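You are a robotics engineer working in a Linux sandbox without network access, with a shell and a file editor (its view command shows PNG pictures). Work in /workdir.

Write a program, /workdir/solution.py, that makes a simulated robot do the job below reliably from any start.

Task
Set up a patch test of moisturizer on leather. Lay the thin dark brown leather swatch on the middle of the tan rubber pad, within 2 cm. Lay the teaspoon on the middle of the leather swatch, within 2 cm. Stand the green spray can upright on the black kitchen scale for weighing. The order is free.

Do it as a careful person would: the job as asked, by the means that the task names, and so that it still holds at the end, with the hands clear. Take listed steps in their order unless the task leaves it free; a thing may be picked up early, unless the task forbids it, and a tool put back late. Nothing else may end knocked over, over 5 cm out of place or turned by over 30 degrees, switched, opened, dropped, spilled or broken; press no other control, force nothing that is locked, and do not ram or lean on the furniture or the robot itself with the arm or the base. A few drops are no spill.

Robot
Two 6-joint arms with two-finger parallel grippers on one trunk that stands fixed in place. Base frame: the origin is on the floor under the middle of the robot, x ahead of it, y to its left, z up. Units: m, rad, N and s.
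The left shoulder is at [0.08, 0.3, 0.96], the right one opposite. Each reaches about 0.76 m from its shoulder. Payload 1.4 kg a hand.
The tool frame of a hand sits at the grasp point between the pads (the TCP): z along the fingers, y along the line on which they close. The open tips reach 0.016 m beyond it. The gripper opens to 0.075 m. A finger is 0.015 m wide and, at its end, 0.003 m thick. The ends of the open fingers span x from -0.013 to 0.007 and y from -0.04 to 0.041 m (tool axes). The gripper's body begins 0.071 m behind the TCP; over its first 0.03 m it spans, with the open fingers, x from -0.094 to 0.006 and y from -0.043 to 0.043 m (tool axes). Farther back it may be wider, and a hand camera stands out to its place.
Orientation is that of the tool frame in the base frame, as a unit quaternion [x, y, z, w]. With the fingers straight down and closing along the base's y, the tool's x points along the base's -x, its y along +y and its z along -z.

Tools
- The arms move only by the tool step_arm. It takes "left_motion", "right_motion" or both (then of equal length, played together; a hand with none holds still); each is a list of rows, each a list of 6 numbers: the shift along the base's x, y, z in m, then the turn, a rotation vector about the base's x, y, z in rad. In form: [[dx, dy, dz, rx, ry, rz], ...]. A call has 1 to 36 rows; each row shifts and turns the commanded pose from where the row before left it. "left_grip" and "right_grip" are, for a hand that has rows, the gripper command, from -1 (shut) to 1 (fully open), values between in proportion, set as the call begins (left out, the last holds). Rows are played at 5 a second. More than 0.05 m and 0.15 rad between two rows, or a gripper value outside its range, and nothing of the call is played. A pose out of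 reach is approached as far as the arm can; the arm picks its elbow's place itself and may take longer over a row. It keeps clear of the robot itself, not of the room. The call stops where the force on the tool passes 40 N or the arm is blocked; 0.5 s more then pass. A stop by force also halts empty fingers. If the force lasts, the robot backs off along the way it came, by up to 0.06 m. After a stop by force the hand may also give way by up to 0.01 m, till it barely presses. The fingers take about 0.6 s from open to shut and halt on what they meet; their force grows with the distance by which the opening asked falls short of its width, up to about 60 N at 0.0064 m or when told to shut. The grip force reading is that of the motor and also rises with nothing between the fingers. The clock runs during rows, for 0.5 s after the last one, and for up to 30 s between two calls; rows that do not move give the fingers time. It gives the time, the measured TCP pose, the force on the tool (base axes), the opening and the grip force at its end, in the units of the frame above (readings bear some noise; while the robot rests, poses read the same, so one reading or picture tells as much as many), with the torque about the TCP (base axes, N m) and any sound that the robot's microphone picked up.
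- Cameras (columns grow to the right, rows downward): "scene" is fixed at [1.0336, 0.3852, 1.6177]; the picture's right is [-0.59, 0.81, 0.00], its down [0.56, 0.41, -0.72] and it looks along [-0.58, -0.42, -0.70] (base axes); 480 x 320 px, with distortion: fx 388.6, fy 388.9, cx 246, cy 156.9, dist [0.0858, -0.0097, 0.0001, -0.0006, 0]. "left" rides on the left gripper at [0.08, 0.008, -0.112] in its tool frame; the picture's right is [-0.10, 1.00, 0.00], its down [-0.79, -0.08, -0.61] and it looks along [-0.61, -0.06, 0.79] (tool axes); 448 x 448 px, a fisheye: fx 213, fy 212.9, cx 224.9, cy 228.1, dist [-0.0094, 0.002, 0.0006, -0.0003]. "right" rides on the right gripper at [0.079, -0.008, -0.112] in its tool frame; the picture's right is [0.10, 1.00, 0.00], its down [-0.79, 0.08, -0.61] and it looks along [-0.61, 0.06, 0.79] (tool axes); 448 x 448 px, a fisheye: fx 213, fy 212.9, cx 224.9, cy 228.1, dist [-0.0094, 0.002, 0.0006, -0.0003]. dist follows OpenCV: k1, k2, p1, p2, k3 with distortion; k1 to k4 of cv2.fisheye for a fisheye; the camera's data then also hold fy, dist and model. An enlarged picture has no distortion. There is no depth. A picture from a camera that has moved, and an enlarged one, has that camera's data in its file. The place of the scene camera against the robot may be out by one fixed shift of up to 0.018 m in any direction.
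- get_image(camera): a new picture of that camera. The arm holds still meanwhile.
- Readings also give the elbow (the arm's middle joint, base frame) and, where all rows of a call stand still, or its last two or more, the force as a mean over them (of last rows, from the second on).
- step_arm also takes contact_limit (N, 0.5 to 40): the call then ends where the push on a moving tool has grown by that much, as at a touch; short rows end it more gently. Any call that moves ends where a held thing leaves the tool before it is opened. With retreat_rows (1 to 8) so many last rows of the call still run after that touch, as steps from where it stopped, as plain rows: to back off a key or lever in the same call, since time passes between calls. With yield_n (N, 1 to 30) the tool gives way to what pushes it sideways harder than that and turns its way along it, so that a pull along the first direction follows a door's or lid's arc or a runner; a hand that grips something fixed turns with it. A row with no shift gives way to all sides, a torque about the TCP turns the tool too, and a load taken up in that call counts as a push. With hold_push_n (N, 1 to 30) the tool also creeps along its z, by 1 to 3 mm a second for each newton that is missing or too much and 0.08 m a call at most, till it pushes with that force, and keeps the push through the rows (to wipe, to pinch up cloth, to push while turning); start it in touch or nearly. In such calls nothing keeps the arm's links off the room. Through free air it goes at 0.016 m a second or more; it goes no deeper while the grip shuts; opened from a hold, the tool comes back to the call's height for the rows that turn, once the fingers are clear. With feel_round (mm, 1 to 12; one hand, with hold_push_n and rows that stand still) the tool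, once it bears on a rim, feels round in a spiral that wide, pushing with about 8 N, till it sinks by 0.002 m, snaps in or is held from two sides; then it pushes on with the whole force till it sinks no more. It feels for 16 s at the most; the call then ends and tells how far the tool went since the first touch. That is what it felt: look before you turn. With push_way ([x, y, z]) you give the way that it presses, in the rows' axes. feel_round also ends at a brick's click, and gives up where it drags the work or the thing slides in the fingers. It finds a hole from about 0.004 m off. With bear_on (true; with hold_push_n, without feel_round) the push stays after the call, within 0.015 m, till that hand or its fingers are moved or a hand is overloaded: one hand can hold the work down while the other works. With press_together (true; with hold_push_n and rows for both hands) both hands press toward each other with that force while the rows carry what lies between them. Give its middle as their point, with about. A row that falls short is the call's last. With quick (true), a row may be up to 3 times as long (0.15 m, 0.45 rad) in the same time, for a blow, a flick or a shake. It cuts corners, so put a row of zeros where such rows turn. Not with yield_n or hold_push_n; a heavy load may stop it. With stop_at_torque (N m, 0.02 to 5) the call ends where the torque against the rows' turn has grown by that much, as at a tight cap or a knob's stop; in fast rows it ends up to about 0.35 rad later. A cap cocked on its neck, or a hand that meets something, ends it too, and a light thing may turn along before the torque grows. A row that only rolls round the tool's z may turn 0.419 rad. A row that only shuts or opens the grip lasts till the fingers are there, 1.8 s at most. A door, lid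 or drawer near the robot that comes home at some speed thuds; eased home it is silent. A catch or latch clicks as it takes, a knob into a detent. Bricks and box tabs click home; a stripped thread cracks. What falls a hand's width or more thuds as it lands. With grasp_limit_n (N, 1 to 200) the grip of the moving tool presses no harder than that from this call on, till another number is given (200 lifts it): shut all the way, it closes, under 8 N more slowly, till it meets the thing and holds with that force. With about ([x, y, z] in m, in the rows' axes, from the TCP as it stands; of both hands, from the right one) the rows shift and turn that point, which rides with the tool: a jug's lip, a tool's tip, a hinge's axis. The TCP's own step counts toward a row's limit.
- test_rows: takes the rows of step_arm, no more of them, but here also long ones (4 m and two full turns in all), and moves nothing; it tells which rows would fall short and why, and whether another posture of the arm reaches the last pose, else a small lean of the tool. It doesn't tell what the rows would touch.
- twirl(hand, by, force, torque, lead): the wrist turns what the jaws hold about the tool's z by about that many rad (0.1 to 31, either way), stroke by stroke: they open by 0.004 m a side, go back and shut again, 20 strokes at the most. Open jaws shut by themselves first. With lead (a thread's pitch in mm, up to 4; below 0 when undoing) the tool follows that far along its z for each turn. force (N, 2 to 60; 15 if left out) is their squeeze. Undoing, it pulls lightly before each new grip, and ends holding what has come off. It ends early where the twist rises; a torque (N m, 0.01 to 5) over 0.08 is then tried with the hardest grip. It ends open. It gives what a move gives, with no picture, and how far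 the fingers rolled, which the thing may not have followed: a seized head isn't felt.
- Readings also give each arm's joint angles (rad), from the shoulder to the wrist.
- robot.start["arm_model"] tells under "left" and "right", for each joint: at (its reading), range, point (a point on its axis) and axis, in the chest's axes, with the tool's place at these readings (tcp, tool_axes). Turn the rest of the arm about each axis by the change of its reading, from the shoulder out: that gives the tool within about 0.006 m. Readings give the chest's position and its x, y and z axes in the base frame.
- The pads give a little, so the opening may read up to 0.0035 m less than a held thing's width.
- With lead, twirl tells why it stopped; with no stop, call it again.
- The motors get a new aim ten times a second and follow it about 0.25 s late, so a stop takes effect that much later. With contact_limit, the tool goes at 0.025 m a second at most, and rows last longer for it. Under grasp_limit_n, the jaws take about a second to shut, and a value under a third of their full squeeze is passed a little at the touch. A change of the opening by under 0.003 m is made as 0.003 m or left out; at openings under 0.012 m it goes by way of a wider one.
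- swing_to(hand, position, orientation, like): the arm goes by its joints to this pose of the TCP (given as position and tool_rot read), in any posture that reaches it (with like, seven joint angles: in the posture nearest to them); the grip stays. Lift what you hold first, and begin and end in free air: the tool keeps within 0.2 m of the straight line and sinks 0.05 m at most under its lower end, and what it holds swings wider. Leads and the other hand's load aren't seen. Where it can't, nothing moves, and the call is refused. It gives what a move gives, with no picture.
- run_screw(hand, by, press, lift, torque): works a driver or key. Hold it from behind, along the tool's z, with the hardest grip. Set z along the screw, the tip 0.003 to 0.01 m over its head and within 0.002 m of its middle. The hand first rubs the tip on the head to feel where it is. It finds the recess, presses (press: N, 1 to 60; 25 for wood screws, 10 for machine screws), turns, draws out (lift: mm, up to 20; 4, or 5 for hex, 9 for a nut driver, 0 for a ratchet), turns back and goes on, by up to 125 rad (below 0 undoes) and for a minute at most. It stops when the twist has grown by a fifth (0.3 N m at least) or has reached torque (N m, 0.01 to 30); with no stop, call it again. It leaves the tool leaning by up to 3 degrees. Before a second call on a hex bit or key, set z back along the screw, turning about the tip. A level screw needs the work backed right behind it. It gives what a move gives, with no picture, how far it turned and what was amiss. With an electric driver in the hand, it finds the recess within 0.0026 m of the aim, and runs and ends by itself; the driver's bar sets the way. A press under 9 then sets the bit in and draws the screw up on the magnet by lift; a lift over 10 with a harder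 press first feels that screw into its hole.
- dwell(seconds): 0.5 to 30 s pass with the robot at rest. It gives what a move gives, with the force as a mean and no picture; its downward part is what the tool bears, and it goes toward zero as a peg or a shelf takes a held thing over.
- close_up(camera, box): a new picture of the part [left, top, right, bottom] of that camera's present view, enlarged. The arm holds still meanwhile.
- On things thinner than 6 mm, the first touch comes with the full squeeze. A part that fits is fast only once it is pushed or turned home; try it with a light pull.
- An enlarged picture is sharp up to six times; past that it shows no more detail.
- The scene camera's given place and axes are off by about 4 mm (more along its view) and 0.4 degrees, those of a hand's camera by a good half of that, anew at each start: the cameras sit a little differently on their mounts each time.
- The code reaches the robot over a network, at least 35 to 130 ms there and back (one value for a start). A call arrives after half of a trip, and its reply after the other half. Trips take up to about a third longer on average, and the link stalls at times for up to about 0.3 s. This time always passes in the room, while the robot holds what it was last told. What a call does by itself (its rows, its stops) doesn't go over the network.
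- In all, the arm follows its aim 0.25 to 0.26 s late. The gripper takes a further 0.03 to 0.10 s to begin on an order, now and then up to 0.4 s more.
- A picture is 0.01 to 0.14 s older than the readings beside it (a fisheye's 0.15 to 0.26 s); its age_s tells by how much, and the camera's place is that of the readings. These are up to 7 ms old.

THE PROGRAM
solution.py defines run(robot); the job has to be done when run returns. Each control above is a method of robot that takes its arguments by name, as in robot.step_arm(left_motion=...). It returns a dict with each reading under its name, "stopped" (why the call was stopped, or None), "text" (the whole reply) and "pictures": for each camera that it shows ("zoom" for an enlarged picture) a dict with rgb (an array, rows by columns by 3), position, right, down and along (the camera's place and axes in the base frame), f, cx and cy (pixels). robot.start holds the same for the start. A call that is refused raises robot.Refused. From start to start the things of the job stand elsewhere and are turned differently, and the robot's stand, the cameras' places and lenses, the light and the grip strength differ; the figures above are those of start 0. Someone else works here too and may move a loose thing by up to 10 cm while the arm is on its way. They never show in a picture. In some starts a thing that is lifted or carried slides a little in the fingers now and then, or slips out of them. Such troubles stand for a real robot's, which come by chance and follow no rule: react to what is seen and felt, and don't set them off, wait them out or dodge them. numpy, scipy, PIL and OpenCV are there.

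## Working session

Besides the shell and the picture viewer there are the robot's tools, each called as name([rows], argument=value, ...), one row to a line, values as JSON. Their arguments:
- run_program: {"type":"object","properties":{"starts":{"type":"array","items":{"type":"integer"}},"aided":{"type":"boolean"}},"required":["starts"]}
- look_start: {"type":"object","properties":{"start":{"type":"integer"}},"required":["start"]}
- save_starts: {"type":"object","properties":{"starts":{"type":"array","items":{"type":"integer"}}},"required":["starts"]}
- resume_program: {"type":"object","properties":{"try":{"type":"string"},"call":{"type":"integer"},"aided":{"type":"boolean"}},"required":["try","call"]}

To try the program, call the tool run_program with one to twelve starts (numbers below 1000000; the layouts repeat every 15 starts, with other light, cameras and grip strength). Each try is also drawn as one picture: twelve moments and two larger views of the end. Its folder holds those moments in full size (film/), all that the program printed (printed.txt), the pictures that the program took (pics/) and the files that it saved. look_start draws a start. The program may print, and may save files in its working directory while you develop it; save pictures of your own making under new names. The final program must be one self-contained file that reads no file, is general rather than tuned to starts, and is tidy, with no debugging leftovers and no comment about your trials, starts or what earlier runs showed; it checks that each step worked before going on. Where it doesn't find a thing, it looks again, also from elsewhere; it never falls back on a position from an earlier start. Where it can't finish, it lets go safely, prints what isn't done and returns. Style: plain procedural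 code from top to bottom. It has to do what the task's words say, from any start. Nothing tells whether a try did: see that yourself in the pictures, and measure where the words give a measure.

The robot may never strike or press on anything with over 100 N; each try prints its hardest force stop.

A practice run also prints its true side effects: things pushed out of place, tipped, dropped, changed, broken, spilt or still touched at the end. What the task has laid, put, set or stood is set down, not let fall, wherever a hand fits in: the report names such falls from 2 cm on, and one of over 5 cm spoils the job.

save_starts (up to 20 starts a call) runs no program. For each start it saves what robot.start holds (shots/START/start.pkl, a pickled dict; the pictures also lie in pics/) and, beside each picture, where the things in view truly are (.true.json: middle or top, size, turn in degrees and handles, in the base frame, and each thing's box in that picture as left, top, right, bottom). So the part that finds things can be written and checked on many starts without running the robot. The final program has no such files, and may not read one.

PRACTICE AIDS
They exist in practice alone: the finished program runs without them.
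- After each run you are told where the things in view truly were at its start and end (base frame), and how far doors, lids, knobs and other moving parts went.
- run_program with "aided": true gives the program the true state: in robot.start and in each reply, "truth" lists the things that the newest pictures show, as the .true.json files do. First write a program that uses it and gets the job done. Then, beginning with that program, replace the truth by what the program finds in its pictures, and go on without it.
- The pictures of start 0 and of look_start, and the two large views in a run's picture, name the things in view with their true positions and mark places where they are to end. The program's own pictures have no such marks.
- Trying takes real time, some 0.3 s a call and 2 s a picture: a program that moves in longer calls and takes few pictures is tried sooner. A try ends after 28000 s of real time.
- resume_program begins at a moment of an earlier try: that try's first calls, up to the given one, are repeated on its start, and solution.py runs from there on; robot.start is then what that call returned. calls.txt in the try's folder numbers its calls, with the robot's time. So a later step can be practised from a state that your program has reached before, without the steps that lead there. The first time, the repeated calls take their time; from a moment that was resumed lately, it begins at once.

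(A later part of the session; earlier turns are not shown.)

```bash
cd /workdir && wc -l parts/* && cat parts/10_head.py parts/30_arm.py parts/40_plan.py
```

```text
  128 parts/10_head.py
  264 parts/20_vision.py
  248 parts/30_arm.py
  288 parts/40_plan.py
  374 parts/50_find.py
  301 parts/60_steps.py
 1603 total
"""Patch test: leather swatch onto the pad, spray can onto the scale, teaspoon onto the swatch.

The scene camera finds the things by colour and outline. The hand camera measures each one again
from close by, in the frame of the arm's own readings, before it is gripped or laid on.
A pose is a pair (position, rotation matrix). Lengths are in m, angles in rad.
"""
import itertools

import cv2
import numpy as np
from scipy.spatial import ConvexHull
from scipy.spatial.transform import Rotation

DEG = np.pi / 180
UP = np.array([0.0, 0.0, 1.0])

# Heights of the surfaces that things rest on.
TABLE = 0.914
PAD_TOP = TABLE + 0.012
SCALE_TOP = TABLE + 0.018
POT_TOP = TABLE + 0.095
CAN_RADIUS = 0.026


# ---------------------------------------------------------------- geometry

def turn(vector):
    """The rotation matrix of a rotation vector, or of each in a list."""
    vector = np.asarray(vector, float)
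    return cv2.Rodrigues(vector)[0] if vector.ndim == 1 else Rotation.from_rotvec(vector).as_matrix()


def turn_between(a, b):
    return Rotation.from_matrix(b @ a.T).as_rotvec()


def heading(vector):
    return np.arctan2(vector[1], vector[0])


def level(angle):
    return np.array([np.cos(angle), np.sin(angle), 0.0])


def apart(a, b):
    """Distance between two points as seen from above."""
    return float(np.hypot(a[0] - b[0], a[1] - b[1]))


def at_height(point, z):
    return np.array([point[0], point[1], z])


def join(a, b):
    """Pose b, given in the frame of pose a, in the frame that a is given in."""
    return a[0] + a[1] @ b[0], a[1] @ b[1]


def inverse(a):
    return -a[1].T @ a[0], a[1].T


def moved(pose, shift):
    return pose[0] + shift, pose[1]


def backed(pose, back, up=0.0):
    """A tool pose drawn back along its fingers, and raised."""
    return moved(pose, up * UP - back * pose[1][:, 2])


def pointing(yaw, pitch, roll=0.0):
    """Tool axes with the fingers toward yaw, dipped by pitch; at roll 0 they close level."""
    return turn(yaw * UP) @ turn([0, np.pi / 2 + pitch, 0]) @ turn(roll * UP)


def raised(swatch):
    """Whether the swatch lies up on the pot of cotton buds."""
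    return swatch[0][2] > TABLE + 0.055


def lying(can):
    return can[1][2, 2] < 0.7


def lying_can(middle, yaw):
    """The pose of a can that lies with its middle over this point of the ground and its top toward yaw."""
    return middle + CAN_RADIUS * UP - 0.1 * level(yaw), pointing(yaw, 0)


def slab(length, width, corner, layers):
    """Points on a box with rounded corners; layers are (height, inset)."""
    points = []
    for (z, inset), k, a in itertools.product(layers, range(4), (0, 30, 60, 90)):
        middle = np.sign(level((90 * k + 45) * DEG)) * [length / 2 - corner, width / 2 - corner, 0]
        points.append(middle + (corner - inset) * level((90 * k + a) * DEG) + z * UP)
    return np.array(points)


def spoon_rim():
    """The rim of the teaspoon, in order round it; its bowl is at +x."""
    side = [(-0.069, 0.0035, 0.002), (-0.064, 0.0046, 0.002), (-0.046, 0.0042, 0.002), (-0.026, 0.0035, 0.005),
            (-0.002, 0.0027, 0.010), (0.017, 0.0022, 0.013), (0.023, 0.003, 0.012)]
    side += [(0.0465 - 0.0235 * np.cos(a), 0.0145 * np.sin(a), 0.010) for a in np.arange(25, 180, 15) * DEG]
    return np.vstack([side, (np.array(side) * [1, -1, 1])[::-1]])


# Each thing's points, about the middle of its underside.
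SHAPE = {
    "pad": slab(0.15, 0.2, 0.006, [(0.002, 0), (0.009, 0), (0.012, 0.003)]),
    "scale": slab(0.17, 0.22, 0.017, [(0.014, 0), (0.018, 0.0005)]),
    "swatch": np.array([(x, s * y, z) for x, y in [(-0.074, 0.0595), (0.059, 0.060), (0.074, 0.045)]
                        for s in (1, -1) for z in (0, 0.002)]),
    "can": np.array([r * level(a) + z * UP for a in np.arange(0, 360, 15) * DEG for z, r in
                     [(0.001, 0.024), (0.006, 0.026), (0.125, 0.026), (0.145, 0.0245), (0.17, 0.0215),
                      (0.204, 0.0165), (0.221, 0.0145)]]),
    "spoon": spoon_rim(),
}

# Tones against the table top, each with its spread: log brightness, log red/green, log green/blue.
# A second tone is that of a side in the shade, or of a glossy surface where it mirrors the light.
TONE = {
    "table": [((0.0, 0.0, 0.0), (0.5, 0.07, 0.07))],
    "pad": [((-0.44, 0.26, 0.19), (0.35, 0.07, 0.07))],
    "swatch": [((-1.05, 0.35, 0.29), (0.30, 0.11, 0.12)), ((-0.83, 0.24, 0.08), (0.19, 0.06, 0.07))],
    "can": [((-0.15, -0.07, 0.09), (0.45, 0.045, 0.06)), ((-0.45, -0.04, 0.16), (0.4, 0.04, 0.06))],
    "scale": [((-1.40, 0.03, 0.03), (0.45, 0.08, 0.16)), ((-0.70, 0.02, -0.17), (0.25, 0.06, 0.07))],
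}


# ---------------------------------------------------------------- the arms

BASE = {"left": np.array([0.06, 0.3, 0.96]), "right": np.array([0.06, -0.3, 0.96])}
SHOULDER, UPPER_ARM, FOREARM, WRIST, ELBOW_BEND = 0.02, 0.264, 0.2522, 0.0738, 0.2395
WRIST_TO_TCP = np.array([0.044, 0.0, 0.167])
LOWEST = np.array([-2.5, -1.5, ELBOW_BEND + 0.1, -1.535, -1.535, -2.05])
HIGHEST = np.array([2.5, 2.05, 3.05, 1.535, 1.535, 2.05])
OPEN = 0.075
TIP = 0.016
WIDTH = {"swatch": (0.0006, 0.005), "can": (0.048, 0.056), "spoon": (0.0008, 0.012)}  # the opening on each, well held

# Balls (x, y, z, radius) that cover the gripper's body and the camera on its stalk, in tool axes.
HAND_BALLS = [(x, y, -0.085, 0.022) for x in (-0.012, -0.044, -0.076) for y in (-0.026, 0, 0.026)] + [
    (-0.044, 0, -0.13, 0.035), (-0.044, 0, -0.167, 0.035), (0.005, 0, -0.118, 0.01), (0.03, 0, -0.118, 0.01),
    (0.055, 0, -0.118, 0.01), (0.083, 0, -0.117, 0.018)]

reading = {}  # the robot's latest readings
bias = {}  # for each hand: the shift and the turn from its pose as read to its pose as seen
world = {}  # the pose at which each thing was last seen
table = {}  # where its near edge is
load = {}  # for a hand that holds a thing: its kind and its pose in tool axes
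fallen = set()  # things that have slipped out and have not been set down since


class Setback(Exception):
    """A step did not go as planned, and has to be begun again."""


def tool(hand):
    """The tool's pose as read, corrected by what its camera has seen."""
    shift, twist = bias[hand]
    return (np.array(reading[hand + "_position"]) + shift,
            twist @ Rotation.from_quat(reading[hand + "_tool_rot"]).as_matrix())


def gap(hand):
    return reading[hand + "_finger_gap"]


def hangs_by_neck(hand):
    return hand in load and load[hand][0] == "can" and gap(hand) < WIDTH["can"][0]


def joints(hand, pose):
    """The six joint angles for a tool pose; None where it is too far away."""
    axes = bias[hand][1].T @ pose[1]
    wrist = pose[0] - bias[hand][0] - axes @ WRIST_TO_TCP - BASE[hand]
    swing = heading(wrist)
    flat = turn(-swing * UP) @ axes
    pitch = np.arctan2(-flat[2, 2], flat[0, 2])
    out = np.hypot(wrist[0], wrist[1]) - SHOULDER - WRIST * np.cos(pitch)
    up = wrist[2] + WRIST * np.sin(pitch)
    cosine = (out ** 2 + up ** 2 - UPPER_ARM ** 2 - FOREARM ** 2) / (2 * UPPER_ARM * FOREARM)
    if abs(cosine) > 1:
        return None
    fold = np.arccos(cosine)
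    lean = np.arctan2(out, up) - np.arctan2(FOREARM * np.sin(fold), UPPER_ARM + FOREARM * cosine)
    return np.array([swing, lean, fold + ELBOW_BEND, np.pi / 2 + pitch - lean - fold - ELBOW_BEND,
                     np.arcsin(np.clip(flat[1, 2], -1, 1)), np.arctan2(flat[1, 0], flat[1, 1])])


def posture(hand, q):
    """The tool pose for joint angles, and balls (x, y, z, radius) that cover the arm up to the wrist."""
    swing = turn(q[0] * UP)
    shoulder = BASE[hand] + bias[hand][0] + swing @ [SHOULDER, 0, 0]
    elbow = shoulder + swing @ turn([0, q[1], 0]) @ UP * UPPER_ARM
    knuckle = elbow + swing @ turn([0, q[1] + q[2] - ELBOW_BEND, 0]) @ UP * FOREARM
    link = swing @ turn([0, q[1] + q[2] + q[3], 0])
    wrist = knuckle + link @ UP * WRIST
    axes = link @ turn([-q[4], 0, 0]) @ turn(q[5] * UP)
    points = [*np.linspace(shoulder, elbow, 5)[2:], *np.linspace(elbow, knuckle, 6)[1:], wrist - 0.06 * link[:, 0]]
    return (wrist + axes @ WRIST_TO_TCP, bias[hand][1] @ axes), np.c_[points, np.full(len(points), 0.04)]


def arm_balls(hand, q, opening, held=None):
    """Balls that cover an arm, its hand and what it holds."""
    pose, arm = posture(hand, q)
    balls = HAND_BALLS + [(x, side * (opening / 2 + y), z, radius) for side in (1, -1) for x, y, z, radius in
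                          [(-0.002, 0, 0.011, 0.006), (-0.006, 0.002, -0.012, 0.009),
                           (-0.012, 0.006, -0.035, 0.013), (-0.022, 0.008, -0.056, 0.016)]]
    if held:
        cover = {"can": [(0, 0, z, CAN_RADIUS) for z in (0.026, 0.07, 0.115, 0.16, 0.2)],
                 "swatch": [(x, y, 0, 0.004) for x in np.linspace(-0.07, 0.07, 7) for y in np.linspace(-0.056, 0.056, 6)],
                 "spoon": [(x, 0, 0.012, 0.012) for x in (-0.06, -0.03, 0.03, 0.06)]}[held[0]]
        balls = balls + [(*(held[1][0] + held[1][1] @ ball[:3]), ball[3]) for ball in cover]
    balls = np.array(balls)
    return np.vstack([arm, np.c_[balls[:, :3] @ pose[1].T + pose[0], balls[:, 3]]])


def obstacles(hand, without=()):
    """Upright blocks to keep clear of. Rows: x, y, yaw, half length, half width, rounding, bottom, top."""
    wall = min([-0.62] + [pose[0][1] - 0.1 for pose in world.values()])
    blocks = [(0, wall - 1, 0, 3, 1, 0, 0, 3), (-0.05, 0, 0, 0, 0, 0.06, 0, 3), (-1.25, 0, 0, 1, 3, 0, 0, 3)]
    if "table" not in without:
        blocks.append((0, 0, 0, 3, 3, 0, 0, TABLE))
    sizes = {"pad": (0.075, 0.1, 0, 0.012), "scale": (0.085, 0.11, 0, 0.018), "swatch": (0.074, 0.06, 0, 0.003),
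             "spoon": (0.06, 0, 0.015, 0.014), "pot": (0, 0, 0.037, 0.095), "can": (0, 0, CAN_RADIUS, 0.225)}
    for kind, (place, axes) in world.items():
        if kind in without:
            continue
        if kind == "can" and lying((place, axes)):
            middle = place + 0.11 * axes[:, 2]
            blocks.append((*middle[:2], heading(axes[:, 2]), 0.09, 0, CAN_RADIUS, 0, place[2] + CAN_RADIUS))
        else:
            blocks.append((*place[:2], heading(axes[:, 0]), *sizes[kind][:3], place[2], place[2] + sizes[kind][3]))
    other = "left" if hand == "right" else "right"
    blocks += [(x, y, 0, 0, 0, r, z - r, z + r) for x, y, z, r in arm_balls(other, present_joints(other), OPEN)]
    return np.array(blocks, float)


def present_joints(hand):
    q = reading[hand + "_joint angles"]
    found = joints(hand, tool(hand))
    return found if found is not None else np.array([heading(tool(hand)[0] - BASE[hand]), q[1], q[3], q[4], 0, 0])


def clearance(balls, blocks):
    """The least distance between any ball and any block."""
    dx, dy = balls[:, 0, None] - blocks[:, 0], balls[:, 1, None] - blocks[:, 1]
    cos, sin = np.cos(blocks[:, 2]), np.sin(blocks[:, 2])
    aside = np.hypot(np.maximum(np.abs(dx * cos + dy * sin) - blocks[:, 3], 0),
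                     np.maximum(np.abs(dy * cos - dx * sin) - blocks[:, 4], 0)) - blocks[:, 5]
    over = np.maximum(blocks[:, 6] - balls[:, 2, None], balls[:, 2, None] - blocks[:, 7])
    distance = np.hypot(np.maximum(aside, 0), np.maximum(over, 0)) + np.minimum(np.maximum(aside, over), 0)
    return float((distance - balls[:, 3, None]).min())


def slack(q):
    """How much farther the arm could stretch."""
    return (UPPER_ARM + FOREARM) * (1 - np.cos((q[2] - ELBOW_BEND) / 2))


def room(hand, poses, blocks, opening, held=None):
    """The least room at these tool poses, to obstacles and to the arm's limits; below 0 where one fails."""
    angles = [joints(hand, pose) for pose in poses]
    if any(q is None for q in angles):
        return -1.0
    spare = min(min(0.15 * np.minimum(q - LOWEST, HIGHEST - q).min(), 4 * slack(q)) for q in angles)
    return spare if spare < 0 else min(spare, *(clearance(arm_balls(hand, q, opening, held), blocks) for q in angles))


def play(robot, hand, poses, opening=None, still=1, **options):
    """Lead the tool through poses, as far as it can reach them."""
    poses = [tool(hand)] + list(poses)
    rows = [[*map(float, b[0] - a[0]), *map(float, turn_between(a[1], b[1]))] for a, b in zip(poses, poses[1:])]
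    rows += [[0.0] * 6] * still
    if opening is not None:
        options[hand + "_grip"] = float(2 * opening / OPEN - 1)
    for first in range(0, len(rows), 36):
        before = gap(hand)
        reading.update(robot.step_arm(**{hand + "_motion": rows[first:first + 36]}, **options))
        if hand in load and gap(hand) < WIDTH[load[hand][0]][0] / 2:
            kind, in_hand = load.pop(hand)
            world[kind] = join(tool(hand), in_hand)
            fallen.add(kind)
            raise Setback(f"the {kind} has slipped out of the {hand} hand")
        if hangs_by_neck(hand) and gap(hand) < before - 0.002:
            raise Setback("the can has slid down in the fingers")
        if reading["stopped"]:
            raise Setback(f"the {hand} arm was stopped: {reading['stopped']}")
        if "out of reach" in reading["text"]:
            return


def straight(start, end, step):
    twist = turn_between(start[1], end[1])
    count = int(max(np.linalg.norm(end[0] - start[0]) / step, np.linalg.norm(twist) / min(5 * step, 0.12))) + 1
    return [(start[0] + (end[0] - start[0]) * t, turn(twist * t) @ start[1]) for t in np.arange(1, count + 1) / count]


def move(robot, hand, pose, step=0.015, within=0.003, opening=None):
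    """Go straight to a pose, and make up for what the soft joints fall short."""
    for _ in range(3):
        play(robot, hand, straight(tool(hand), pose, step), opening)
        if np.linalg.norm(tool(hand)[0] - pose[0]) < within:
            return
    if np.linalg.norm(tool(hand)[0] - pose[0]) > 0.015 + within:
        raise Setback(f"the {hand} arm does not get where it should")


def way(*stops):
    """Joint angles from each stop to the next."""
    return np.vstack([np.linspace(a, b, int(np.abs(b - a).max() / 0.04) + 2)[1:] for a, b in zip(stops, stops[1:])])


def detours(hand, start, goal):
    """Indirect ways between two postures: with the arm drawn back, with the tool level, and by scattered stops."""
    drawn_back = [np.array([0, -a, b, a - b + c, 0, 0]) for a, b, c in [
        (0, 0, 0), (0.08, 0.05, 0), (0.2, 0, 0), (0.2, 0.25, 0), (0.3, 0.4, 0), (0.5, 0.3, 0), (0.6, 0.8, 0),
        (0.9, 0.8, 0), (0.4, 0, -0.4)]]
    stops = [[start + a, goal + b] for a, b in itertools.product(drawn_back, repeat=2)]
    ends = [posture(hand, q)[0] for q in (start, goal)]
    for rise, t in itertools.product((0, 0.015, 0.03, 0.06), (0, 0.3)):
        z = max(pose[0][2] for pose in ends) + rise
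        stops.append([joints(hand, (at_height(a[0] + t * (b[0] - a[0]), z), a[1])) for a, b in (ends, ends[::-1])])
    rng = np.random.default_rng(0)
    stops += [[start + t * (goal - start) + rng.normal(size=6) * [0.3, 0.4, 0.4, 0.4, 0.2, 0] for t in shares]
< truncated lines 336-395 >
...oom, liking, option); room counts up to 0.025."""
    options = [(min(spare, 0.025) + liking, option) for spare, liking, option in options if spare > 0.002]
    if not options:
        raise Setback(f"no way to {what}")
    return max(options, key=lambda pair: pair[0])


def outside(kind, places):
    """How far places lie beyond a flat thing's outline, as seen from above; below 0 within it."""
    sides = ConvexHull(SHAPE[kind][:, :2]).equations
    return ((np.asarray(places) - world[kind][0]) @ world[kind][1][:, :2] @ sides[:, :2].T + sides[:, 2]).max(-1)


def overlap(kind, pose, other):
    """How far a thing at this pose reaches over another."""
    points = SHAPE[kind] @ pose[1].T + pose[0]
    return -outside(other, np.linspace(points[:, None], points, 6)).min()


def run_to(kind, start, direction, limit, beyond):
    """How far it is along a line until one is this far beyond a thing's outline, or back within that."""
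    steps = np.arange(0, limit + 0.001, 0.001)
    out = outside(kind, start + steps[:, None] * direction) > beyond
    return min(steps[out != out[0]], default=limit)


def awkward(hand, pose):
    """A small cost for a wrist that is bent sideways and for an arm that is nearly straight."""
    q = joints(hand, pose)
    return 0.0 if q is None else 0.005 * abs(q[4]) + 0.3 * max(0.04 - slack(q), 0)


def yaws_toward(hand, place, step=10):
    return heading(place - BASE[hand]) + np.arange(-60, 61, step) * DEG


def swatch_laid(in_hand, yaw):
    """The held swatch's pose on the pad's middle, with the fingers toward yaw."""
    return at_height(world["pad"][0], PAD_TOP), turn((yaw - heading(in_hand[1][2])) * UP)


def swatch_laying(in_hand, yaw):
    """Tool poses that lay the held swatch on the pad's middle: far edge down, near edge down, fingers out."""
    laid, ahead = swatch_laid(in_hand, yaw), level(yaw)
    flat = join(laid, inverse(in_hand))
    hinge = np.cross(UP, ahead)
    far = laid[0] + ahead * (SHAPE["swatch"] @ laid[1].T @ ahead).max()
    dip = turn(SWATCH_DIP * hinge)
    leaning = (far + dip @ (flat[0] - far), dip @ flat[1])
    axes = pointing(yaw, SWATCH_LETGO_DIP, np.sign(flat[1][2, 1]) * np.pi / 2)
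    low = (at_height(flat[0] - 0.004 * ahead, PAD_TOP + 0.022), axes)
    return leaning, low, moved(low, -0.05 * ahead)


def plan_swatch_laying(hand, in_hand):
    """The worth of the best way to lay the held swatch, and the fingers' yaw for it."""
    blocks, options = obstacles(hand, ("swatch", "pad")), []
    for yaw in yaws_toward(hand, world["pad"][0]):
        leaning, low, out = swatch_laying(in_hand, yaw)
        spare = min(room(hand, [moved(leaning, 0.02 * UP), moved(leaning, 0.07 * UP)], blocks, 0, ("swatch", in_hand)),
                    room(hand, [moved(pose, 0.01 * UP) for pose in (low, out)] + [moved(out, 0.1 * UP)], blocks, 0.02))
        askew = abs(swatch_laid(in_hand, yaw)[1][:, 0] @ world["pad"][1][:, 0])
        options.append((spare, -awkward(hand, leaning) - 0.003 * askew, yaw))
    return best_of(options, "lay the swatch on the pad")


def plan_swatch_grip():
    """The hand and the tool pose, in the swatch's frame, to take it by its faces where it overhangs."""
    swatch, options = world["swatch"], []
    for hand in BASE:
        blocks = obstacles(hand, ("swatch", "pot"))
        for roll in (np.pi / 2, -np.pi / 2):
            grips = []
            for yaw, aside in itertools.product(yaws_toward(hand, swatch[0]), (-0.03, 0, 0.03)):
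                ahead = swatch[1].T @ level(yaw)
                tip = aside * np.cross(UP, ahead) - np.sqrt(0.056 ** 2 - aside ** 2) * ahead
                place = swatch[0] + swatch[1] @ tip
                depth = run_to("swatch", place, -level(yaw), 0.1, 0)
                if depth < 0.022 or outside("swatch", place) > -0.016:
                    continue
                grip = (tip - (TIP + max(depth - 0.032, 0)) * ahead + 0.001 * UP, pointing(heading(ahead), 0, roll))
                pose = join(swatch, grip)
                spare = min(room(hand, [pose, backed(pose, 0.06), backed(pose, 0, 0.05)], blocks, 0.06),
                            room(hand, [backed(pose, 0.06, 0.05)], blocks, 0) - 0.005)
                grips.append((spare, -awkward(hand, pose) + 0.3 * min(depth, 0.03) - 0.05 * abs(aside), grip))
            try:
                worth, grip = best_of(grips, "grip the swatch")
                options.append((1, worth + plan_swatch_laying(hand, inverse(grip))[0], (hand, grip)))
            except Setback:
                continue
    return best_of(options, "take the swatch to the pad")[1]


def swatch_strokes(goal):
    """Ways for a fingertip to slide the lying swatch toward a goal: (what it gains, where it lands, its stroke).

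    It pushes square on a rear edge, on the pad or up to the pad, or else drags on top, where it slips part of the way.
    """
    middle, axes = world["swatch"]
    offset, length = at_height(goal - middle, 0), apart(goal, middle)
    on_top = middle - 0.025 * offset / length + 0.002 * UP
    strokes = [(min(0.15 * length, 0.006), on_top, offset * min(1.8, 0.07 / length))]
    for quarter, aside in itertools.product(range(4), (0, 0.015, -0.015)):
        ahead = level(heading(axes[:, 0]) + quarter * np.pi / 2)
        edge = middle + aside * np.cross(UP, ahead) - SHAPE["swatch"][:, quarter % 2].max() * ahead
        need = np.clip(offset @ ahead, 0, 0.09)
        if outside("pad", edge - 0.011 * ahead) < -0.002:
            start, stroke = at_height(edge - 0.011 * ahead, PAD_TOP), need + 0.006
        elif outside("pad", edge) > 0.008:
            need = run_to("pad", edge, ahead, need, 0.004)
            start, stroke = at_height(edge - 0.024 * ahead, TABLE), need + 0.017
        else:
            continue
        if need > 0.004:
            strokes.append((length - apart(offset, need * ahead) - 0.1 * abs(aside), start, stroke * ahead))
    return strokes


def plan_swatch_slide(goal):
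    """The hand, the tool pose at which its shut fingertips land, and their stroke, to slide the swatch."""
    options = []
    for (gain, start, stroke), hand in itertools.product(swatch_strokes(goal), BASE):
        blocks = obstacles(hand, ("swatch", "pad", "table"))
        for pitch, yaw in itertools.product(np.arange(45, 91, 7.5) * DEG, yaws_toward(hand, start, 20)):
            axes = pointing(yaw, pitch)
            pose = (start - TIP * axes[:, 2], axes)
            path = [moved(pose, t * stroke) for t in (0, 0.33, 0.67, 1)]
            spare = room(hand, path + [backed(pose, 0.03, 0.03), moved(path[-1], 0.03 * UP)], blocks, 0)
            options.append((spare, 2 * gain + 0.03 * pitch - awkward(hand, pose), (hand, pose, stroke)))
    return best_of(options, "slide the swatch")[1]


def scale_pan():
    """The middle of the weighing pan. The scale's display is at its -y end."""
    return join(world["scale"], (np.array([0, 0.018, 0.018]), np.eye(3)))[0]


def on_pan(place, within):
    return np.abs((place - scale_pan()) @ world["scale"][1])[:2].max() < within


def over_scale(hand, pose):
    """Where a can is held before it is stood at this tool pose: higher, and nearer to the shoulder."""
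    return moved(pose, 0.04 * UP - 0.02 * level(heading(pose[0] - BASE[hand])))


def plan_can_standing(hand, in_hand, start, doubt=0.0):
    """The worth of the best way to stand the held can on the scale from a tool pose, and the can's pose there.

    The scale may be nearer than it seems by doubt.
    """
    blocks, options, start = obstacles(hand, ("can", "scale")), [], joints(hand, start)
    for dx, dy in itertools.product(np.arange(-0.048 - doubt, 0.041, 0.008), (-0.032, -0.016, 0, 0.016, 0.032)):
        foot = scale_pan() + world["scale"][1] @ [dx, dy, 0]
        for yaw in heading(foot - BASE[hand]) + np.arange(-30, 31, 7.5) * DEG:
            stood = (foot, turn((yaw - heading(in_hand[1][2])) * UP))
            pose = join(stood, inverse(in_hand))
            spare = room(hand, [pose, over_scale(hand, pose), backed(pose, 0.06, 0.02)], blocks, OPEN)
            options.append((spare, -awkward(hand, pose) - 14 * np.hypot(dx, dy) ** 2, stood))
    options = sorted((o for o in options if o[0] > 0), key=lambda o: -min(o[0], 0.025) - o[1])[:25]
    for k, (spare, liking, stood) in enumerate(options):
        path = way(start, joints(hand, over_scale(hand, join(stood, inverse(in_hand))))) if start is not None else []
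        blocked = any(clearance(arm_balls(hand, q, 0.05, ("can", in_hand)), blocks) < 0 for q in path[::2])
        options[k] = (spare, liking - 0.012 * blocked, stood)
    return best_of(options, "stand the can on the scale")


def plan_can_rest(hand, in_hand):
    """The held can's pose on the nearest clear place, on the table or on the scale."""
    can, options = join(tool(hand), in_hand), []
    blocks = {TABLE: obstacles(hand, ("can", "table")), SCALE_TOP: obstacles(hand, ("can", "table", "scale"))}
    for dx, dy in itertools.product(np.arange(-0.09, 0.091, 0.01), repeat=2):
        foot = can[0] + [dx, dy, 0]
        z = SCALE_TOP if on_pan(foot, 0.04) else TABLE
        stood = (at_height(foot, z), turn(np.cross(can[1][:, 2], UP)) @ can[1])
        pose = join(stood, inverse(in_hand))
        if foot[0] > min(world["can"][0][0], world["pad"][0][0]) - 0.03:
            spare = room(hand, [pose, moved(pose, 0.03 * UP)], blocks[z], OPEN, ("can", in_hand))
            options.append((spare - 0.006, -np.hypot(dx, dy), stood))
    return best_of(options, "put the can down")[1]


def can_nearing(hand, pose, back):
    """A tool pose drawn back from a grip on the can: level where it stands, and less steep where it lies."""
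    if pose[1][2, 2] > -0.5:
        return moved(pose, -back * level(heading(pose[1][:, 2])))
    rise = 10 * back * max(-pose[1][2, 2] - 0.7, 0) * np.cross(level(heading(pose[0] - BASE[hand])), UP)
    return backed((pose[0], turn(rise) @ pose[1]), back)


def can_grips(hand, can, pitch, blocks, height=CAN_GRIP_HEIGHT, roll=0.0):
    """Options (room, liking, tool pose in the can's frame) to grip a can; the fingers dip footward by pitch."""
    options = []
    for yaw in (-0.22, 0, 0.22) if lying(can) else yaws_toward(hand, can[0]) - heading(can[1][:, 0]):
        grip = backed((height * UP, pointing(yaw, pitch, roll)), 0.004 * lying(can))
        pose = join(can, grip)
        path = [can_nearing(hand, pose, back) for back in (0, 0.05, 0.1)] + [moved(pose, 0.04 * UP)]
        options.append((room(hand, path, blocks, OPEN), -awkward(hand, pose), grip))
    return options


def plan_can_grip():
    """The hand and the tool pose, in the can's frame, to take it round its body so that it can be stood."""
    can, options = world["can"], []
    for hand, pitch in itertools.product(BASE, np.array([0, 4, 8, 12, 16]) * DEG):
        try:
            blocks = obstacles(hand, ("can", "table") if lying(can) else ("can",))
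            worth, grip = best_of(can_grips(hand, can, pitch, blocks), "grip the can")
            lifted = moved(join(can, grip), 0.04 * UP)
            options.append((1, worth + plan_can_standing(hand, inverse(grip), lifted, 0.024)[0], (hand, grip)))
        except Setback:
            continue
    return best_of(options, "take the can to the scale")[1]


def plan_can_relay(hand, in_hand):
    """The worth of the best place to lay the held can so that it can be taken from straight above, and its pose there."""
    blocks, options = obstacles(hand, ("can", "table")), []
    for dx, dy, yaw in itertools.product((0.05, 0.08, 0.11, 0.14), np.arange(-0.15, 0.16, 0.05),
                                         np.arange(-120, 121, 15) * DEG):
        can = lying_can(np.array([table["edge"] + dx, BASE[hand][1] + dy, TABLE]), yaw)
        pose = join(can, inverse(in_hand))
        spare = room(hand, [pose, moved(pose, 0.04 * UP), backed(pose, 0.05)], blocks, OPEN, ("can", in_hand))
        if spare > 0:
            spare = min(spare, max(option[0] for option in can_grips(hand, can, 4 * DEG, blocks)))
            options.append((spare, 0.05 * dx - 0.01 * apart(can[0], world["can"][0]) - awkward(hand, pose), can))
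    return best_of(options, "lay the can within easy reach")


def plan_can_fetch():
    """The hand and the tool pose, in the can's frame, to take a lying can in a way that only serves to move it."""
    options = []
    styles = [(-52, 0.035, 0), (-45, 0.06, 0), (-30, 0.07, 0), (-15, 0.07, 0), (0, 0.07, 0)]
    styles += [(pitch, CAN_GRIP_HEIGHT, np.pi) for pitch in (0, 15, 30, 45)]
    for hand, (pitch, height, roll) in itertools.product(BASE, styles):
        try:
            grips = can_grips(hand, world["can"], pitch * DEG, obstacles(hand, ("can", "table")), height, roll)
            worth, grip = best_of(grips, "grip the can")
            options.append((1, worth + plan_can_relay(hand, inverse(grip))[0] + 0.1 * height, (hand, grip)))
        except Setback:
            continue
    return best_of(options, "take up the lying can")[1]


def spoon_laying(in_hand, axes):
    """The tool pose, with these axes, at which the held spoon lies on the middle of the swatch."""
    return world["swatch"][0] + 0.002 * UP - axes @ in_hand[0], axes


def plan_spoon_laying(hand, in_hand, axes, tilts=(0,)):
    """The worth of the best way to turn the tool's axes to lay the spoon, and the axes then."""
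    blocks, options = obstacles(hand, ("spoon", "swatch", "pad", "table")), []
    along = axes @ in_hand[1][:, 0]
    hinge = np.cross(UP, level(heading(along)))
    for yaw, tilt in itertools.product(np.arange(0, 360, 10) * DEG, tilts):
        pose = spoon_laying(in_hand, turn(yaw * UP) @ turn((np.arcsin(along[2]) + tilt) * hinge) @ axes)
        spare = room(hand, [pose, moved(pose, 0.035 * UP), backed(pose, 0.03, 0.04)], blocks, 0.03, ("spoon", in_hand))
        across = abs(np.sin(heading(along) + yaw - heading(world["swatch"][1][:, 0])))
        options.append((spare, -awkward(hand, pose) - 0.012 * max(across - 0.5, 0) - 0.4 * abs(tilt), pose[1]))
    return best_of(options, "lay the spoon on the swatch")


def plan_spoon_grip():
    """The hand and the tool pose, in the spoon's frame, to pinch the arch of its handle."""
    spoon, options = world["spoon"], []
    for hand, pitch, yaw, roll in itertools.product(BASE, np.arange(45, 91, 5) * DEG, (0, np.pi), (0, np.pi)):
        axes = pointing(yaw, pitch, roll)
        grip = (at_height(ARCH, 0.002) - TIP * axes[:, 2], axes)
        pose = join(spoon, grip)
        spare = room(hand, [pose, moved(pose, 0.04 * UP), backed(pose, 0.03, 0.04)],
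                     obstacles(hand, ("spoon", "swatch", "pad", "table")), 0.04)
        try:
            if spare > 0:
                liking = plan_spoon_laying(hand, inverse(grip), pose[1])[0] - awkward(hand, pose)
                options.append((spare, liking - 0.01 * abs(pitch - 70 * DEG), (hand, grip)))
        except Setback:
            continue
    return best_of(options, "take the spoon to the swatch")[1]
```

```bash
cd /workdir && cat parts/60_steps.py
```

```text
# ---------------------------------------------------------------- the steps

def grip(robot, hand, kind, force=200):
    """Shut the fingers, and check by their opening that they hold the thing."""
    play(robot, hand, [], opening=0, still=7, grasp_limit_n=force)
    if not WIDTH[kind][0] < gap(hand) < WIDTH[kind][1]:
        raise Setback(f"the {hand} hand has missed the {kind}")
    load[hand] = (kind, join(inverse(tool(hand)), world[kind]))


def lower(robot, hand, pose, beyond=0.02):
    """Go down to a pose in small steps, or up to so far beyond it, until the tool or its load is felt to rest."""
    start, heights = tool(hand)[0] - pose[0], []
    for _ in range(45):
        now = tool(hand)
        height = now[0][2] - pose[0][2]
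        heights.append(height)
        stalled = sum(before - height < 0.003 for before in heights[:-1])
        if stalled >= (3 if height < 0.008 else 8):
            return
        if height < -beyond:
            break
        step = 0.008 if height > 0.025 else 0.004
        aim = pose[0] + start * np.clip((height - step - 0.008) / max(start[2] - 0.008, 0.001), 0, 1)
        play(robot, hand, [moved(now, at_height(aim - now[0], 0) * (0.7 if height > 0.004 else 0) - step * UP)])
    raise Setback(f"the {hand} hand feels nothing to rest on")


def withdraw(robot, hand):
    """Take an empty hand away from what it worked on."""
    for back in (0.065, 0.045, 0.025):
        pose = backed(tool(hand), back, 0.02)
        if room(hand, [pose], obstacles(hand, SHAPE), gap(hand)) > 0.005:
            return move(robot, hand, pose, step=0.012, within=0.02)


def let_go(robot, hand, opening):
    kind, in_hand = load.pop(hand)
    world[kind] = join(tool(hand), in_hand)
    fallen.discard(kind)
    play(robot, hand, [], opening=opening, still=3)
    withdraw(robot, hand)


def take_swatch(robot, hand, hold):
    """Take the swatch by its faces, where it overhangs the pot."""
    pose = join(world["swatch"], hold)
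    travel(robot, hand, backed(pose, 0.06, 0.05), opening=0)
    confirm(robot, "swatch")
    locate_hand(robot, hand, "swatch")
    move(robot, hand, backed(pose, 0.05), opening=0.06)
    confirm(robot, "swatch")
    move(robot, hand, pose, step=0.01, within=0.002)
    confirm(robot, "swatch")
    grip(robot, hand, "swatch")


def lay_swatch(robot, hand):
    """Set the swatch's far edge on the pad, ease the near edge down, and draw the fingers out."""
    yaw = plan_swatch_laying(hand, load[hand][1])[1]
    travel(robot, hand, moved(swatch_laying(load[hand][1], yaw)[0], 0.045 * UP))
    confirm(robot, "pad")
    locate_hand(robot, hand, "pad")
    for height in (0.015, 0):
        see_load(robot, hand, "scene", (0.01, 0.01, 0.001, 0.02, 0.02, 0.1))
        leaning, low, out = swatch_laying(load[hand][1], yaw)
        move(robot, hand, moved(leaning, height * UP), step=0.008)
        confirm(robot, "pad")
    world["swatch"] = swatch_laid(load.pop(hand)[1], yaw)
    move(robot, hand, low, step=0.005, within=0.006, opening=0.024)
    move(robot, hand, out, step=0.008, within=0.012)
    move(robot, hand, moved(out, 0.06 * UP), within=0.02)


def slide_swatch(robot, goal):
    """Slide the lying swatch toward a goal with the fingertips."""
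    hand, pose, stroke = plan_swatch_slide(goal)
    travel(robot, hand, backed(pose, 0.03, 0.03), opening=0)
    locate_hand(robot, hand, "swatch")
    move(robot, hand, moved(pose, 0.022 * UP), step=0.008, within=0.005)
    landing = pose[0] + TIP * pose[1][:, 2]
    if landing[2] < TABLE + 0.001 and outside("pad", world["swatch"][0]) < -0.005:
        move(robot, hand, moved(pose, 0.007 * UP), step=0.008, within=0.003)
    else:
        lower(robot, hand, pose)
    if abs(tool(hand)[0][2] - pose[0][2] - 0.003) < 0.009:
        if outside("swatch", landing) < 0:
            play(robot, hand, straight(tool(hand), moved(tool(hand), -0.025 * UP), 0.01))
        start, asked = tool(hand)[0], np.zeros(3)
        for _ in range(10):
            rest = at_height(pose[0] + stroke - tool(hand)[0], 0)
            if rest @ stroke < 0.003 * np.linalg.norm(stroke) or apart(asked, tool(hand)[0] - start) > 0.07:
                break
            rest *= min(0.8, 0.03 / np.linalg.norm(rest))
            play(robot, hand, straight(tool(hand), moved(tool(hand), rest), 0.006))
            asked += rest
        # The arm is sprung by as much as it trails; that is taken back before the fingers lift.
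        play(robot, hand, straight(tool(hand), moved(tool(hand), at_height(tool(hand)[0] - start - asked, 0)), 0.015))
    move(robot, hand, moved(tool(hand), 0.035 * UP), within=0.015)


def take_can(robot, hand, hold):
    """Take the can round its body, below its button and collar."""
    pose = join(world["can"], hold)
    travel(robot, hand, moved(can_nearing(hand, pose, 0.1), (0 if lying(world["can"]) else 0.02) * UP), opening=OPEN)
    locate_hand(robot, hand, "can")
    move(robot, hand, can_nearing(hand, pose, 0.055))
    locate_hand(robot, hand, "can", 0.4)
    move(robot, hand, can_nearing(hand, pose, 0.045))
    move(robot, hand, pose, step=0.01)
    locate_hand(robot, hand, "can", 0.2)
    if apart(tool(hand)[0], pose[0]) > 0.004:
        move(robot, hand, pose, step=0.01)
    grip(robot, hand, "can")


def rest_can(robot, hand):
    """Stand a can that has slid down in the fingers on the nearest clear place."""
    axes = load[hand][1][1]
    load[hand] = ("can", (-np.interp(gap(hand), (0.03, 0.04, 0.051), (0.21, 0.177, 0.125)) * axes[:, 2], axes))
    see_load(robot, hand, hand, (0.008, 0.008, 0.012, 0.15, 0.15, 0))
    see_load(robot, hand, "scene", (0.006, 0.006, 0.003, 0.06, 0.06, 0))
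    pose = join(plan_can_rest(hand, load[hand][1]), inverse(load[hand][1]))
    if apart(pose[0], tool(hand)[0]) > 0.02:
        move(robot, hand, moved(tool(hand), 0.025 * UP), step=0.008, within=0.01)
        height = max(pose[0][2] + 0.02, tool(hand)[0][2])
        move(robot, hand, (at_height(pose[0], height), pose[1]), step=0.008, within=0.01)
    play(robot, hand, straight(tool(hand), (at_height(pose[0], tool(hand)[0][2]), pose[1]), 0.008))
    lower(robot, hand, pose, 0.05)
    let_go(robot, hand, OPEN)


def relay_can(robot, hand):
    """Lay a toppled can where it can be gripped in a way that lets it be stood."""
    pose = join(plan_can_relay(hand, load[hand][1])[1], inverse(load[hand][1]))
    travel(robot, hand, moved(pose, 0.04 * UP), within=0.012)
    lower(robot, hand, pose, 0.04)
    let_go(robot, hand, OPEN)


def stand_can(robot, hand):
    """Stand the can on the pan, as near to its middle as the arm reaches safely."""
    stood = plan_can_standing(hand, load[hand][1], tool(hand))[1]
    travel(robot, hand, over_scale(hand, join(stood, inverse(load[hand][1]))), within=0.02)
    confirm(robot, "scale")
    see_load(robot, hand, hand, (0.004, 0.004, 0.01, 0.06, 0.06, 0))
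    see_load(robot, hand, "scene", (0.006, 0.006, 0.002, 0.02, 0.02, 0))
    pose = join(stood, inverse(load[hand][1]))
    if room(hand, [pose], obstacles(hand, ("can", "scale")), OPEN) < 0:
        raise Setback("the can has shifted in the fingers")
    play(robot, hand, straight(tool(hand), (tool(hand)[0], pose[1]), 0.008))
    lower(robot, hand, pose)
    confirm(robot, "scale")
    let_go(robot, hand, OPEN)


def take_spoon(robot, hand, hold):
    """Pinch the arch of the spoon's handle, with the fingertips down on the ground."""
    travel(robot, hand, backed(join(world["spoon"], hold), 0.03, 0.03), opening=0.045)
    locate_hand(robot, hand, "spoon")
    # The handle rolls if one finger meets it early, and the fingertips stick once they touch down.
    for attempt in range(3):
        move(robot, hand, moved(join(world["spoon"], hold), 0.022 * UP), step=0.008, within=0.005, opening=0.028)
        seen_from = tool(hand)
        locate_hand(robot, hand, "spoon", 0.4)
        aside = (-between_fingers(hand, seen_from) * np.array([0, 1, 0]), np.eye(3))
        lower(robot, hand, join(join(world["spoon"], hold), aside))
        play(robot, hand, [moved(tool(hand), 0.008 * UP)])
        locate_hand(robot, hand, "spoon", 0.2)
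        if abs(join(inverse(join(world["spoon"], hold)), tool(hand))[0][1] - aside[0][1]) < 0.0017 + 0.0005 * attempt:
            break
    grip(robot, hand, "spoon", 25)
    missed.clear()


def lay_spoon(robot, hand):
    """Lower the spoon onto the middle of the swatch until it rests."""
    see_load(robot, hand, hand, (0.004, 0.004, 0.002, 0.06, 0.06, 0.06))
    axes = plan_spoon_laying(hand, load[hand][1], tool(hand)[1], np.arange(-8, 9, 4) * DEG)[1]
    travel(robot, hand, moved(spoon_laying(load[hand][1], axes), 0.035 * UP))
    locate_hand(robot, hand, "swatch")
    see_load(robot, hand, hand, (0.004, 0.004, 0.002, 0.06, 0.06, 0.06))
    lower(robot, hand, spoon_laying(load[hand][1], axes))
    let_go(robot, hand, 0.024)


def carry(robot, hand, put):
    """Lift the held thing and put it in its place. Where that fails again and again, put it back."""
    taken = tool(hand)
    for attempt in range(7):
        try:
            if hangs_by_neck(hand):
                return rest_can(robot, hand)
            move(robot, hand, moved(tool(hand), (0.02 if attempt else 0.04) * UP), within=0.03 if attempt else 0.008)
            if attempt > 1:
                travel(robot, hand, moved(taken, 0.04 * UP), within=0.02)
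            if attempt > 4:
                lower(robot, hand, taken)
                return let_go(robot, hand, min(gap(hand) + 0.04, OPEN))
            if attempt:
                survey(robot)
            return put(robot, hand)
        except (Setback, robot.Refused, ValueError, LookupError) as trouble:
            if hand not in load:
                raise
            print(trouble)


def bring(robot, plan, take, put):
    """Take a thing and put it in its place. The hand ends empty, whatever happens."""
    hand, hold = plan
    try:
        take(robot, hand, hold)
        carry(robot, hand, put)
    except (Setback, robot.Refused) as trouble:
        print(trouble)
        play(robot, hand, [], opening=min(gap(hand) + 0.024, OPEN), still=3)
        withdraw(robot, hand)
        bias[hand] = (np.zeros(3), np.eye(3))
    if hand in load:
        try:
            lower(robot, hand, moved(tool(hand), (TABLE - join(tool(hand), load[hand][1])[0][2]) * UP), 0.06)
        finally:
            let_go(robot, hand, min(gap(hand) + 0.04, OPEN))


def do_step(robot, kind):
    if kind == "spoon":
        try:
            plan = plan_spoon_grip()
        except Setback:
            missed.append(world["spoon"])
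            raise
        bring(robot, plan, take_spoon, lay_spoon)
    elif kind == "can":
        try:
            plan, put = plan_can_grip(), stand_can
        except Setback:
            if not lying(world["can"]):
                raise
            plan, put = plan_can_fetch(), relay_can
        bring(robot, plan, take_can, put)
    elif raised(world["swatch"]):
        bring(robot, plan_swatch_grip(), take_swatch, lay_swatch)
    else:
        slide_swatch(robot, world["pad"][0])


# ---------------------------------------------------------------- the job

PLACE = {"swatch": "pad", "can": "scale", "spoon": "swatch"}


def in_place(kind):
    """Whether a thing was last seen where it belongs. What has fallen there is set down anew, if it can be gripped."""
    if kind in fallen and kind != "swatch":
        return False
    if kind == "can":
        return not lying(world["can"]) and on_pan(world["can"][0], 0.058)
    return apart(world[kind][0], world[PLACE[kind]][0]) < 0.014 and world[kind][0][2] < TABLE + 0.03


def begin(robot):
    for record in (reading, world, table, load, fallen, latest, missed):
        record.clear()
    reading.update(robot.start)
    latest["scene"] = robot.start["pictures"]["scene"]
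    bias.update({hand: (np.zeros(3), np.eye(3)) for hand in BASE})


def clear_arms(robot):
    for hand in BASE:
        if tool(hand)[0][2] < 0.97:
            move(robot, hand, (at_height(tool(hand)[0], 1.0), tool(hand)[1]), step=0.03, within=0.02)
        park(robot, hand)


def run(robot):
    """Round by round: clear the arms away, look at everything, and do the first step that is not seen to be done."""
    begin(robot)
    undone, tries, misses = list(PLACE), dict.fromkeys(PLACE, 0), dict.fromkeys(SHAPE, 0)
    for _ in range(28):
        try:
            clear_arms(robot)
            unseen = [kind for kind in survey(robot) if misses[kind] > 1 or not search(robot, kind)]
            for kind in unseen:
                misses[kind] += 1
            seen = [kind for kind in PLACE if kind not in unseen and PLACE[kind] not in unseen]
            undone = [kind for kind in PLACE if kind not in seen or not in_place(kind)]
            ready = [kind for kind in undone if kind in seen and tries[kind] < 10 and PLACE[kind] not in undone]
            if not ready and all(misses[kind] > 1 for kind in unseen):
                break
            if ready:
                tries[ready[0]] += 1
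                do_step(robot, ready[0])
        except (Setback, robot.Refused, ValueError, LookupError) as trouble:
            print(trouble)
    if undone:
        print("Not done:", ", ".join(f"the {kind} on the {PLACE[kind]}" for kind in undone))
```

```bash
cd /workdir && sed -n 195,248p parts/30_arm.py; sed -n 1,20p parts/40_plan.py; cat dev/build.sh; cat dev/job.sh
```

```text
    for rise, t in itertools.product((0, 0.015, 0.03, 0.06), (0, 0.3)):
        z = max(pose[0][2] for pose in ends) + rise
        stops.append([joints(hand, (at_height(a[0] + t * (b[0] - a[0]), z), a[1])) for a, b in (ends, ends[::-1])])
    rng = np.random.default_rng(0)
    stops += [[start + t * (goal - start) + rng.normal(size=6) * [0.3, 0.4, 0.4, 0.4, 0.2, 0] for t in shares]
              for shares in [(0.5,), (0.2, 0.8)] * 60]
    return [way(start, *np.clip(between, LOWEST + [0.05, 0.05, 0.4, 0.05, 0.05, 0.05], HIGHEST - 0.05), goal)
            for between in stops if all(q is not None for q in between)]


def route(hand, goal, opening):
    """Joint angles along a short, low way to the goal that keeps clear of everything known."""
    start, held = present_joints(hand), load.get(hand)
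    blocks = obstacles(hand, held[:1] if held else ())
    ends = [clearance(arm_balls(hand, q, opening, held), blocks) for q in (start, goal)]

    def shortfall(path, enough=0.035):
        """How far the way comes nearer to things than it should; at its ends it may be as near as they are."""
        steps = np.arange(len(path))
        wanted = np.minimum(enough, np.minimum(ends[0] + 0.002 * steps, ends[1] + 0.002 * steps[::-1]) - 0.004)
        return max(need - clearance(arm_balls(hand, q, opening, held), blocks) for q, need in zip(path, wanted))

    def cost(path):
        return len(path) + (200 * max(posture(hand, q)[0][0][2] for q in path[::3]) if held else 0)

    best = (shortfall(way(start, goal)), way(start, goal))
    for path in sorted(detours(hand, start, goal), key=cost) if best[0] > 0 else []:
        best = min(best, (shortfall(path), path), key=lambda pair: pair[0])
        if best[0] <= 0:
            break
    if shortfall(best[1], 0.01) > 0:
        raise Setback(f"no clear way for the {hand} arm")
    return best[1]


def travel(robot, hand, pose, opening=None, within=0.006):
    """Go to a pose through free air."""
    goal, step = joints(hand, pose), 0.02 if hand in load else 0.04
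    if goal is None:
        raise Setback(f"out of the {hand} arm's reach")
    for _ in range(3):
        poses = [tool(hand)]
        path = [posture(hand, q)[0] for q in route(hand, goal, max(gap(hand), opening or 0))]
        for here, ahead in zip(path, path[1:] + [None]):
            if (ahead is None or np.linalg.norm(ahead[0] - poses[-1][0]) > step
                    or np.linalg.norm(turn_between(poses[-1][1], ahead[1])) > 0.11):
                poses += straight(poses[-1], here, step)
        play(robot, hand, poses[1:], opening)
        short = np.linalg.norm(tool(hand)[0] - pose[0])
        if short < within:
            return
        if short < 0.04:
            return move(robot, hand, pose, within=within)
    raise Setback(f"the {hand} arm does not get where it should")


# ---------------------------------------------------------------- choosing grips

SWATCH_DIP, SWATCH_LETGO_DIP = 14 * DEG, 24 * DEG
CAN_GRIP_HEIGHT = 0.118
ARCH = np.array([-0.004, 0, 0.009])  # where the spoon's handle is pinched


def best_of(options, what):
    """The option with the highest worth, from (room, liking, option); room counts up to 0.025."""
    options = [(min(spare, 0.025) + liking, option) for spare, liking, option in options if spare > 0.002]
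    if not options:
        raise Setback(f"no way to {what}")
    return max(options, key=lambda pair: pair[0])


def outside(kind, places):
    """How far places lie beyond a flat thing's outline, as seen from above; below 0 within it."""
    sides = ConvexHull(SHAPE[kind][:, :2]).equations
#!/bin/bash
# build.sh [final | 'dict(...)']
cd /workdir; cat parts/*.py > solution.py
if [ "$1" != final ]; then echo "_CFG=${1:-dict()}" >> solution.py; cat dev/tail.py >> solution.py; fi
python3 -m py_compile solution.py; rm -rf __pycache__
#!/bin/bash
# job.sh RUN n-th job, max lines, kinds whose truth is shown
awk -v k=$2 '/^JOB/{n++} n==k' /workdir/runs/$1/log.txt | grep -v "survey>\|park>\|confirm>" | awk -v t="${4:-can}" '!/TRUE/ || $2 ~ t' | sed 's/ z=[0-9.]*//; s/ t[0-9.]* / /; s/take_[a-z]*>//; s/stand_can>//; s/lay_[a-z]*>//; s/; the commanded.*//' | cut -c1-${5:-135} | head -${3:-60}
```

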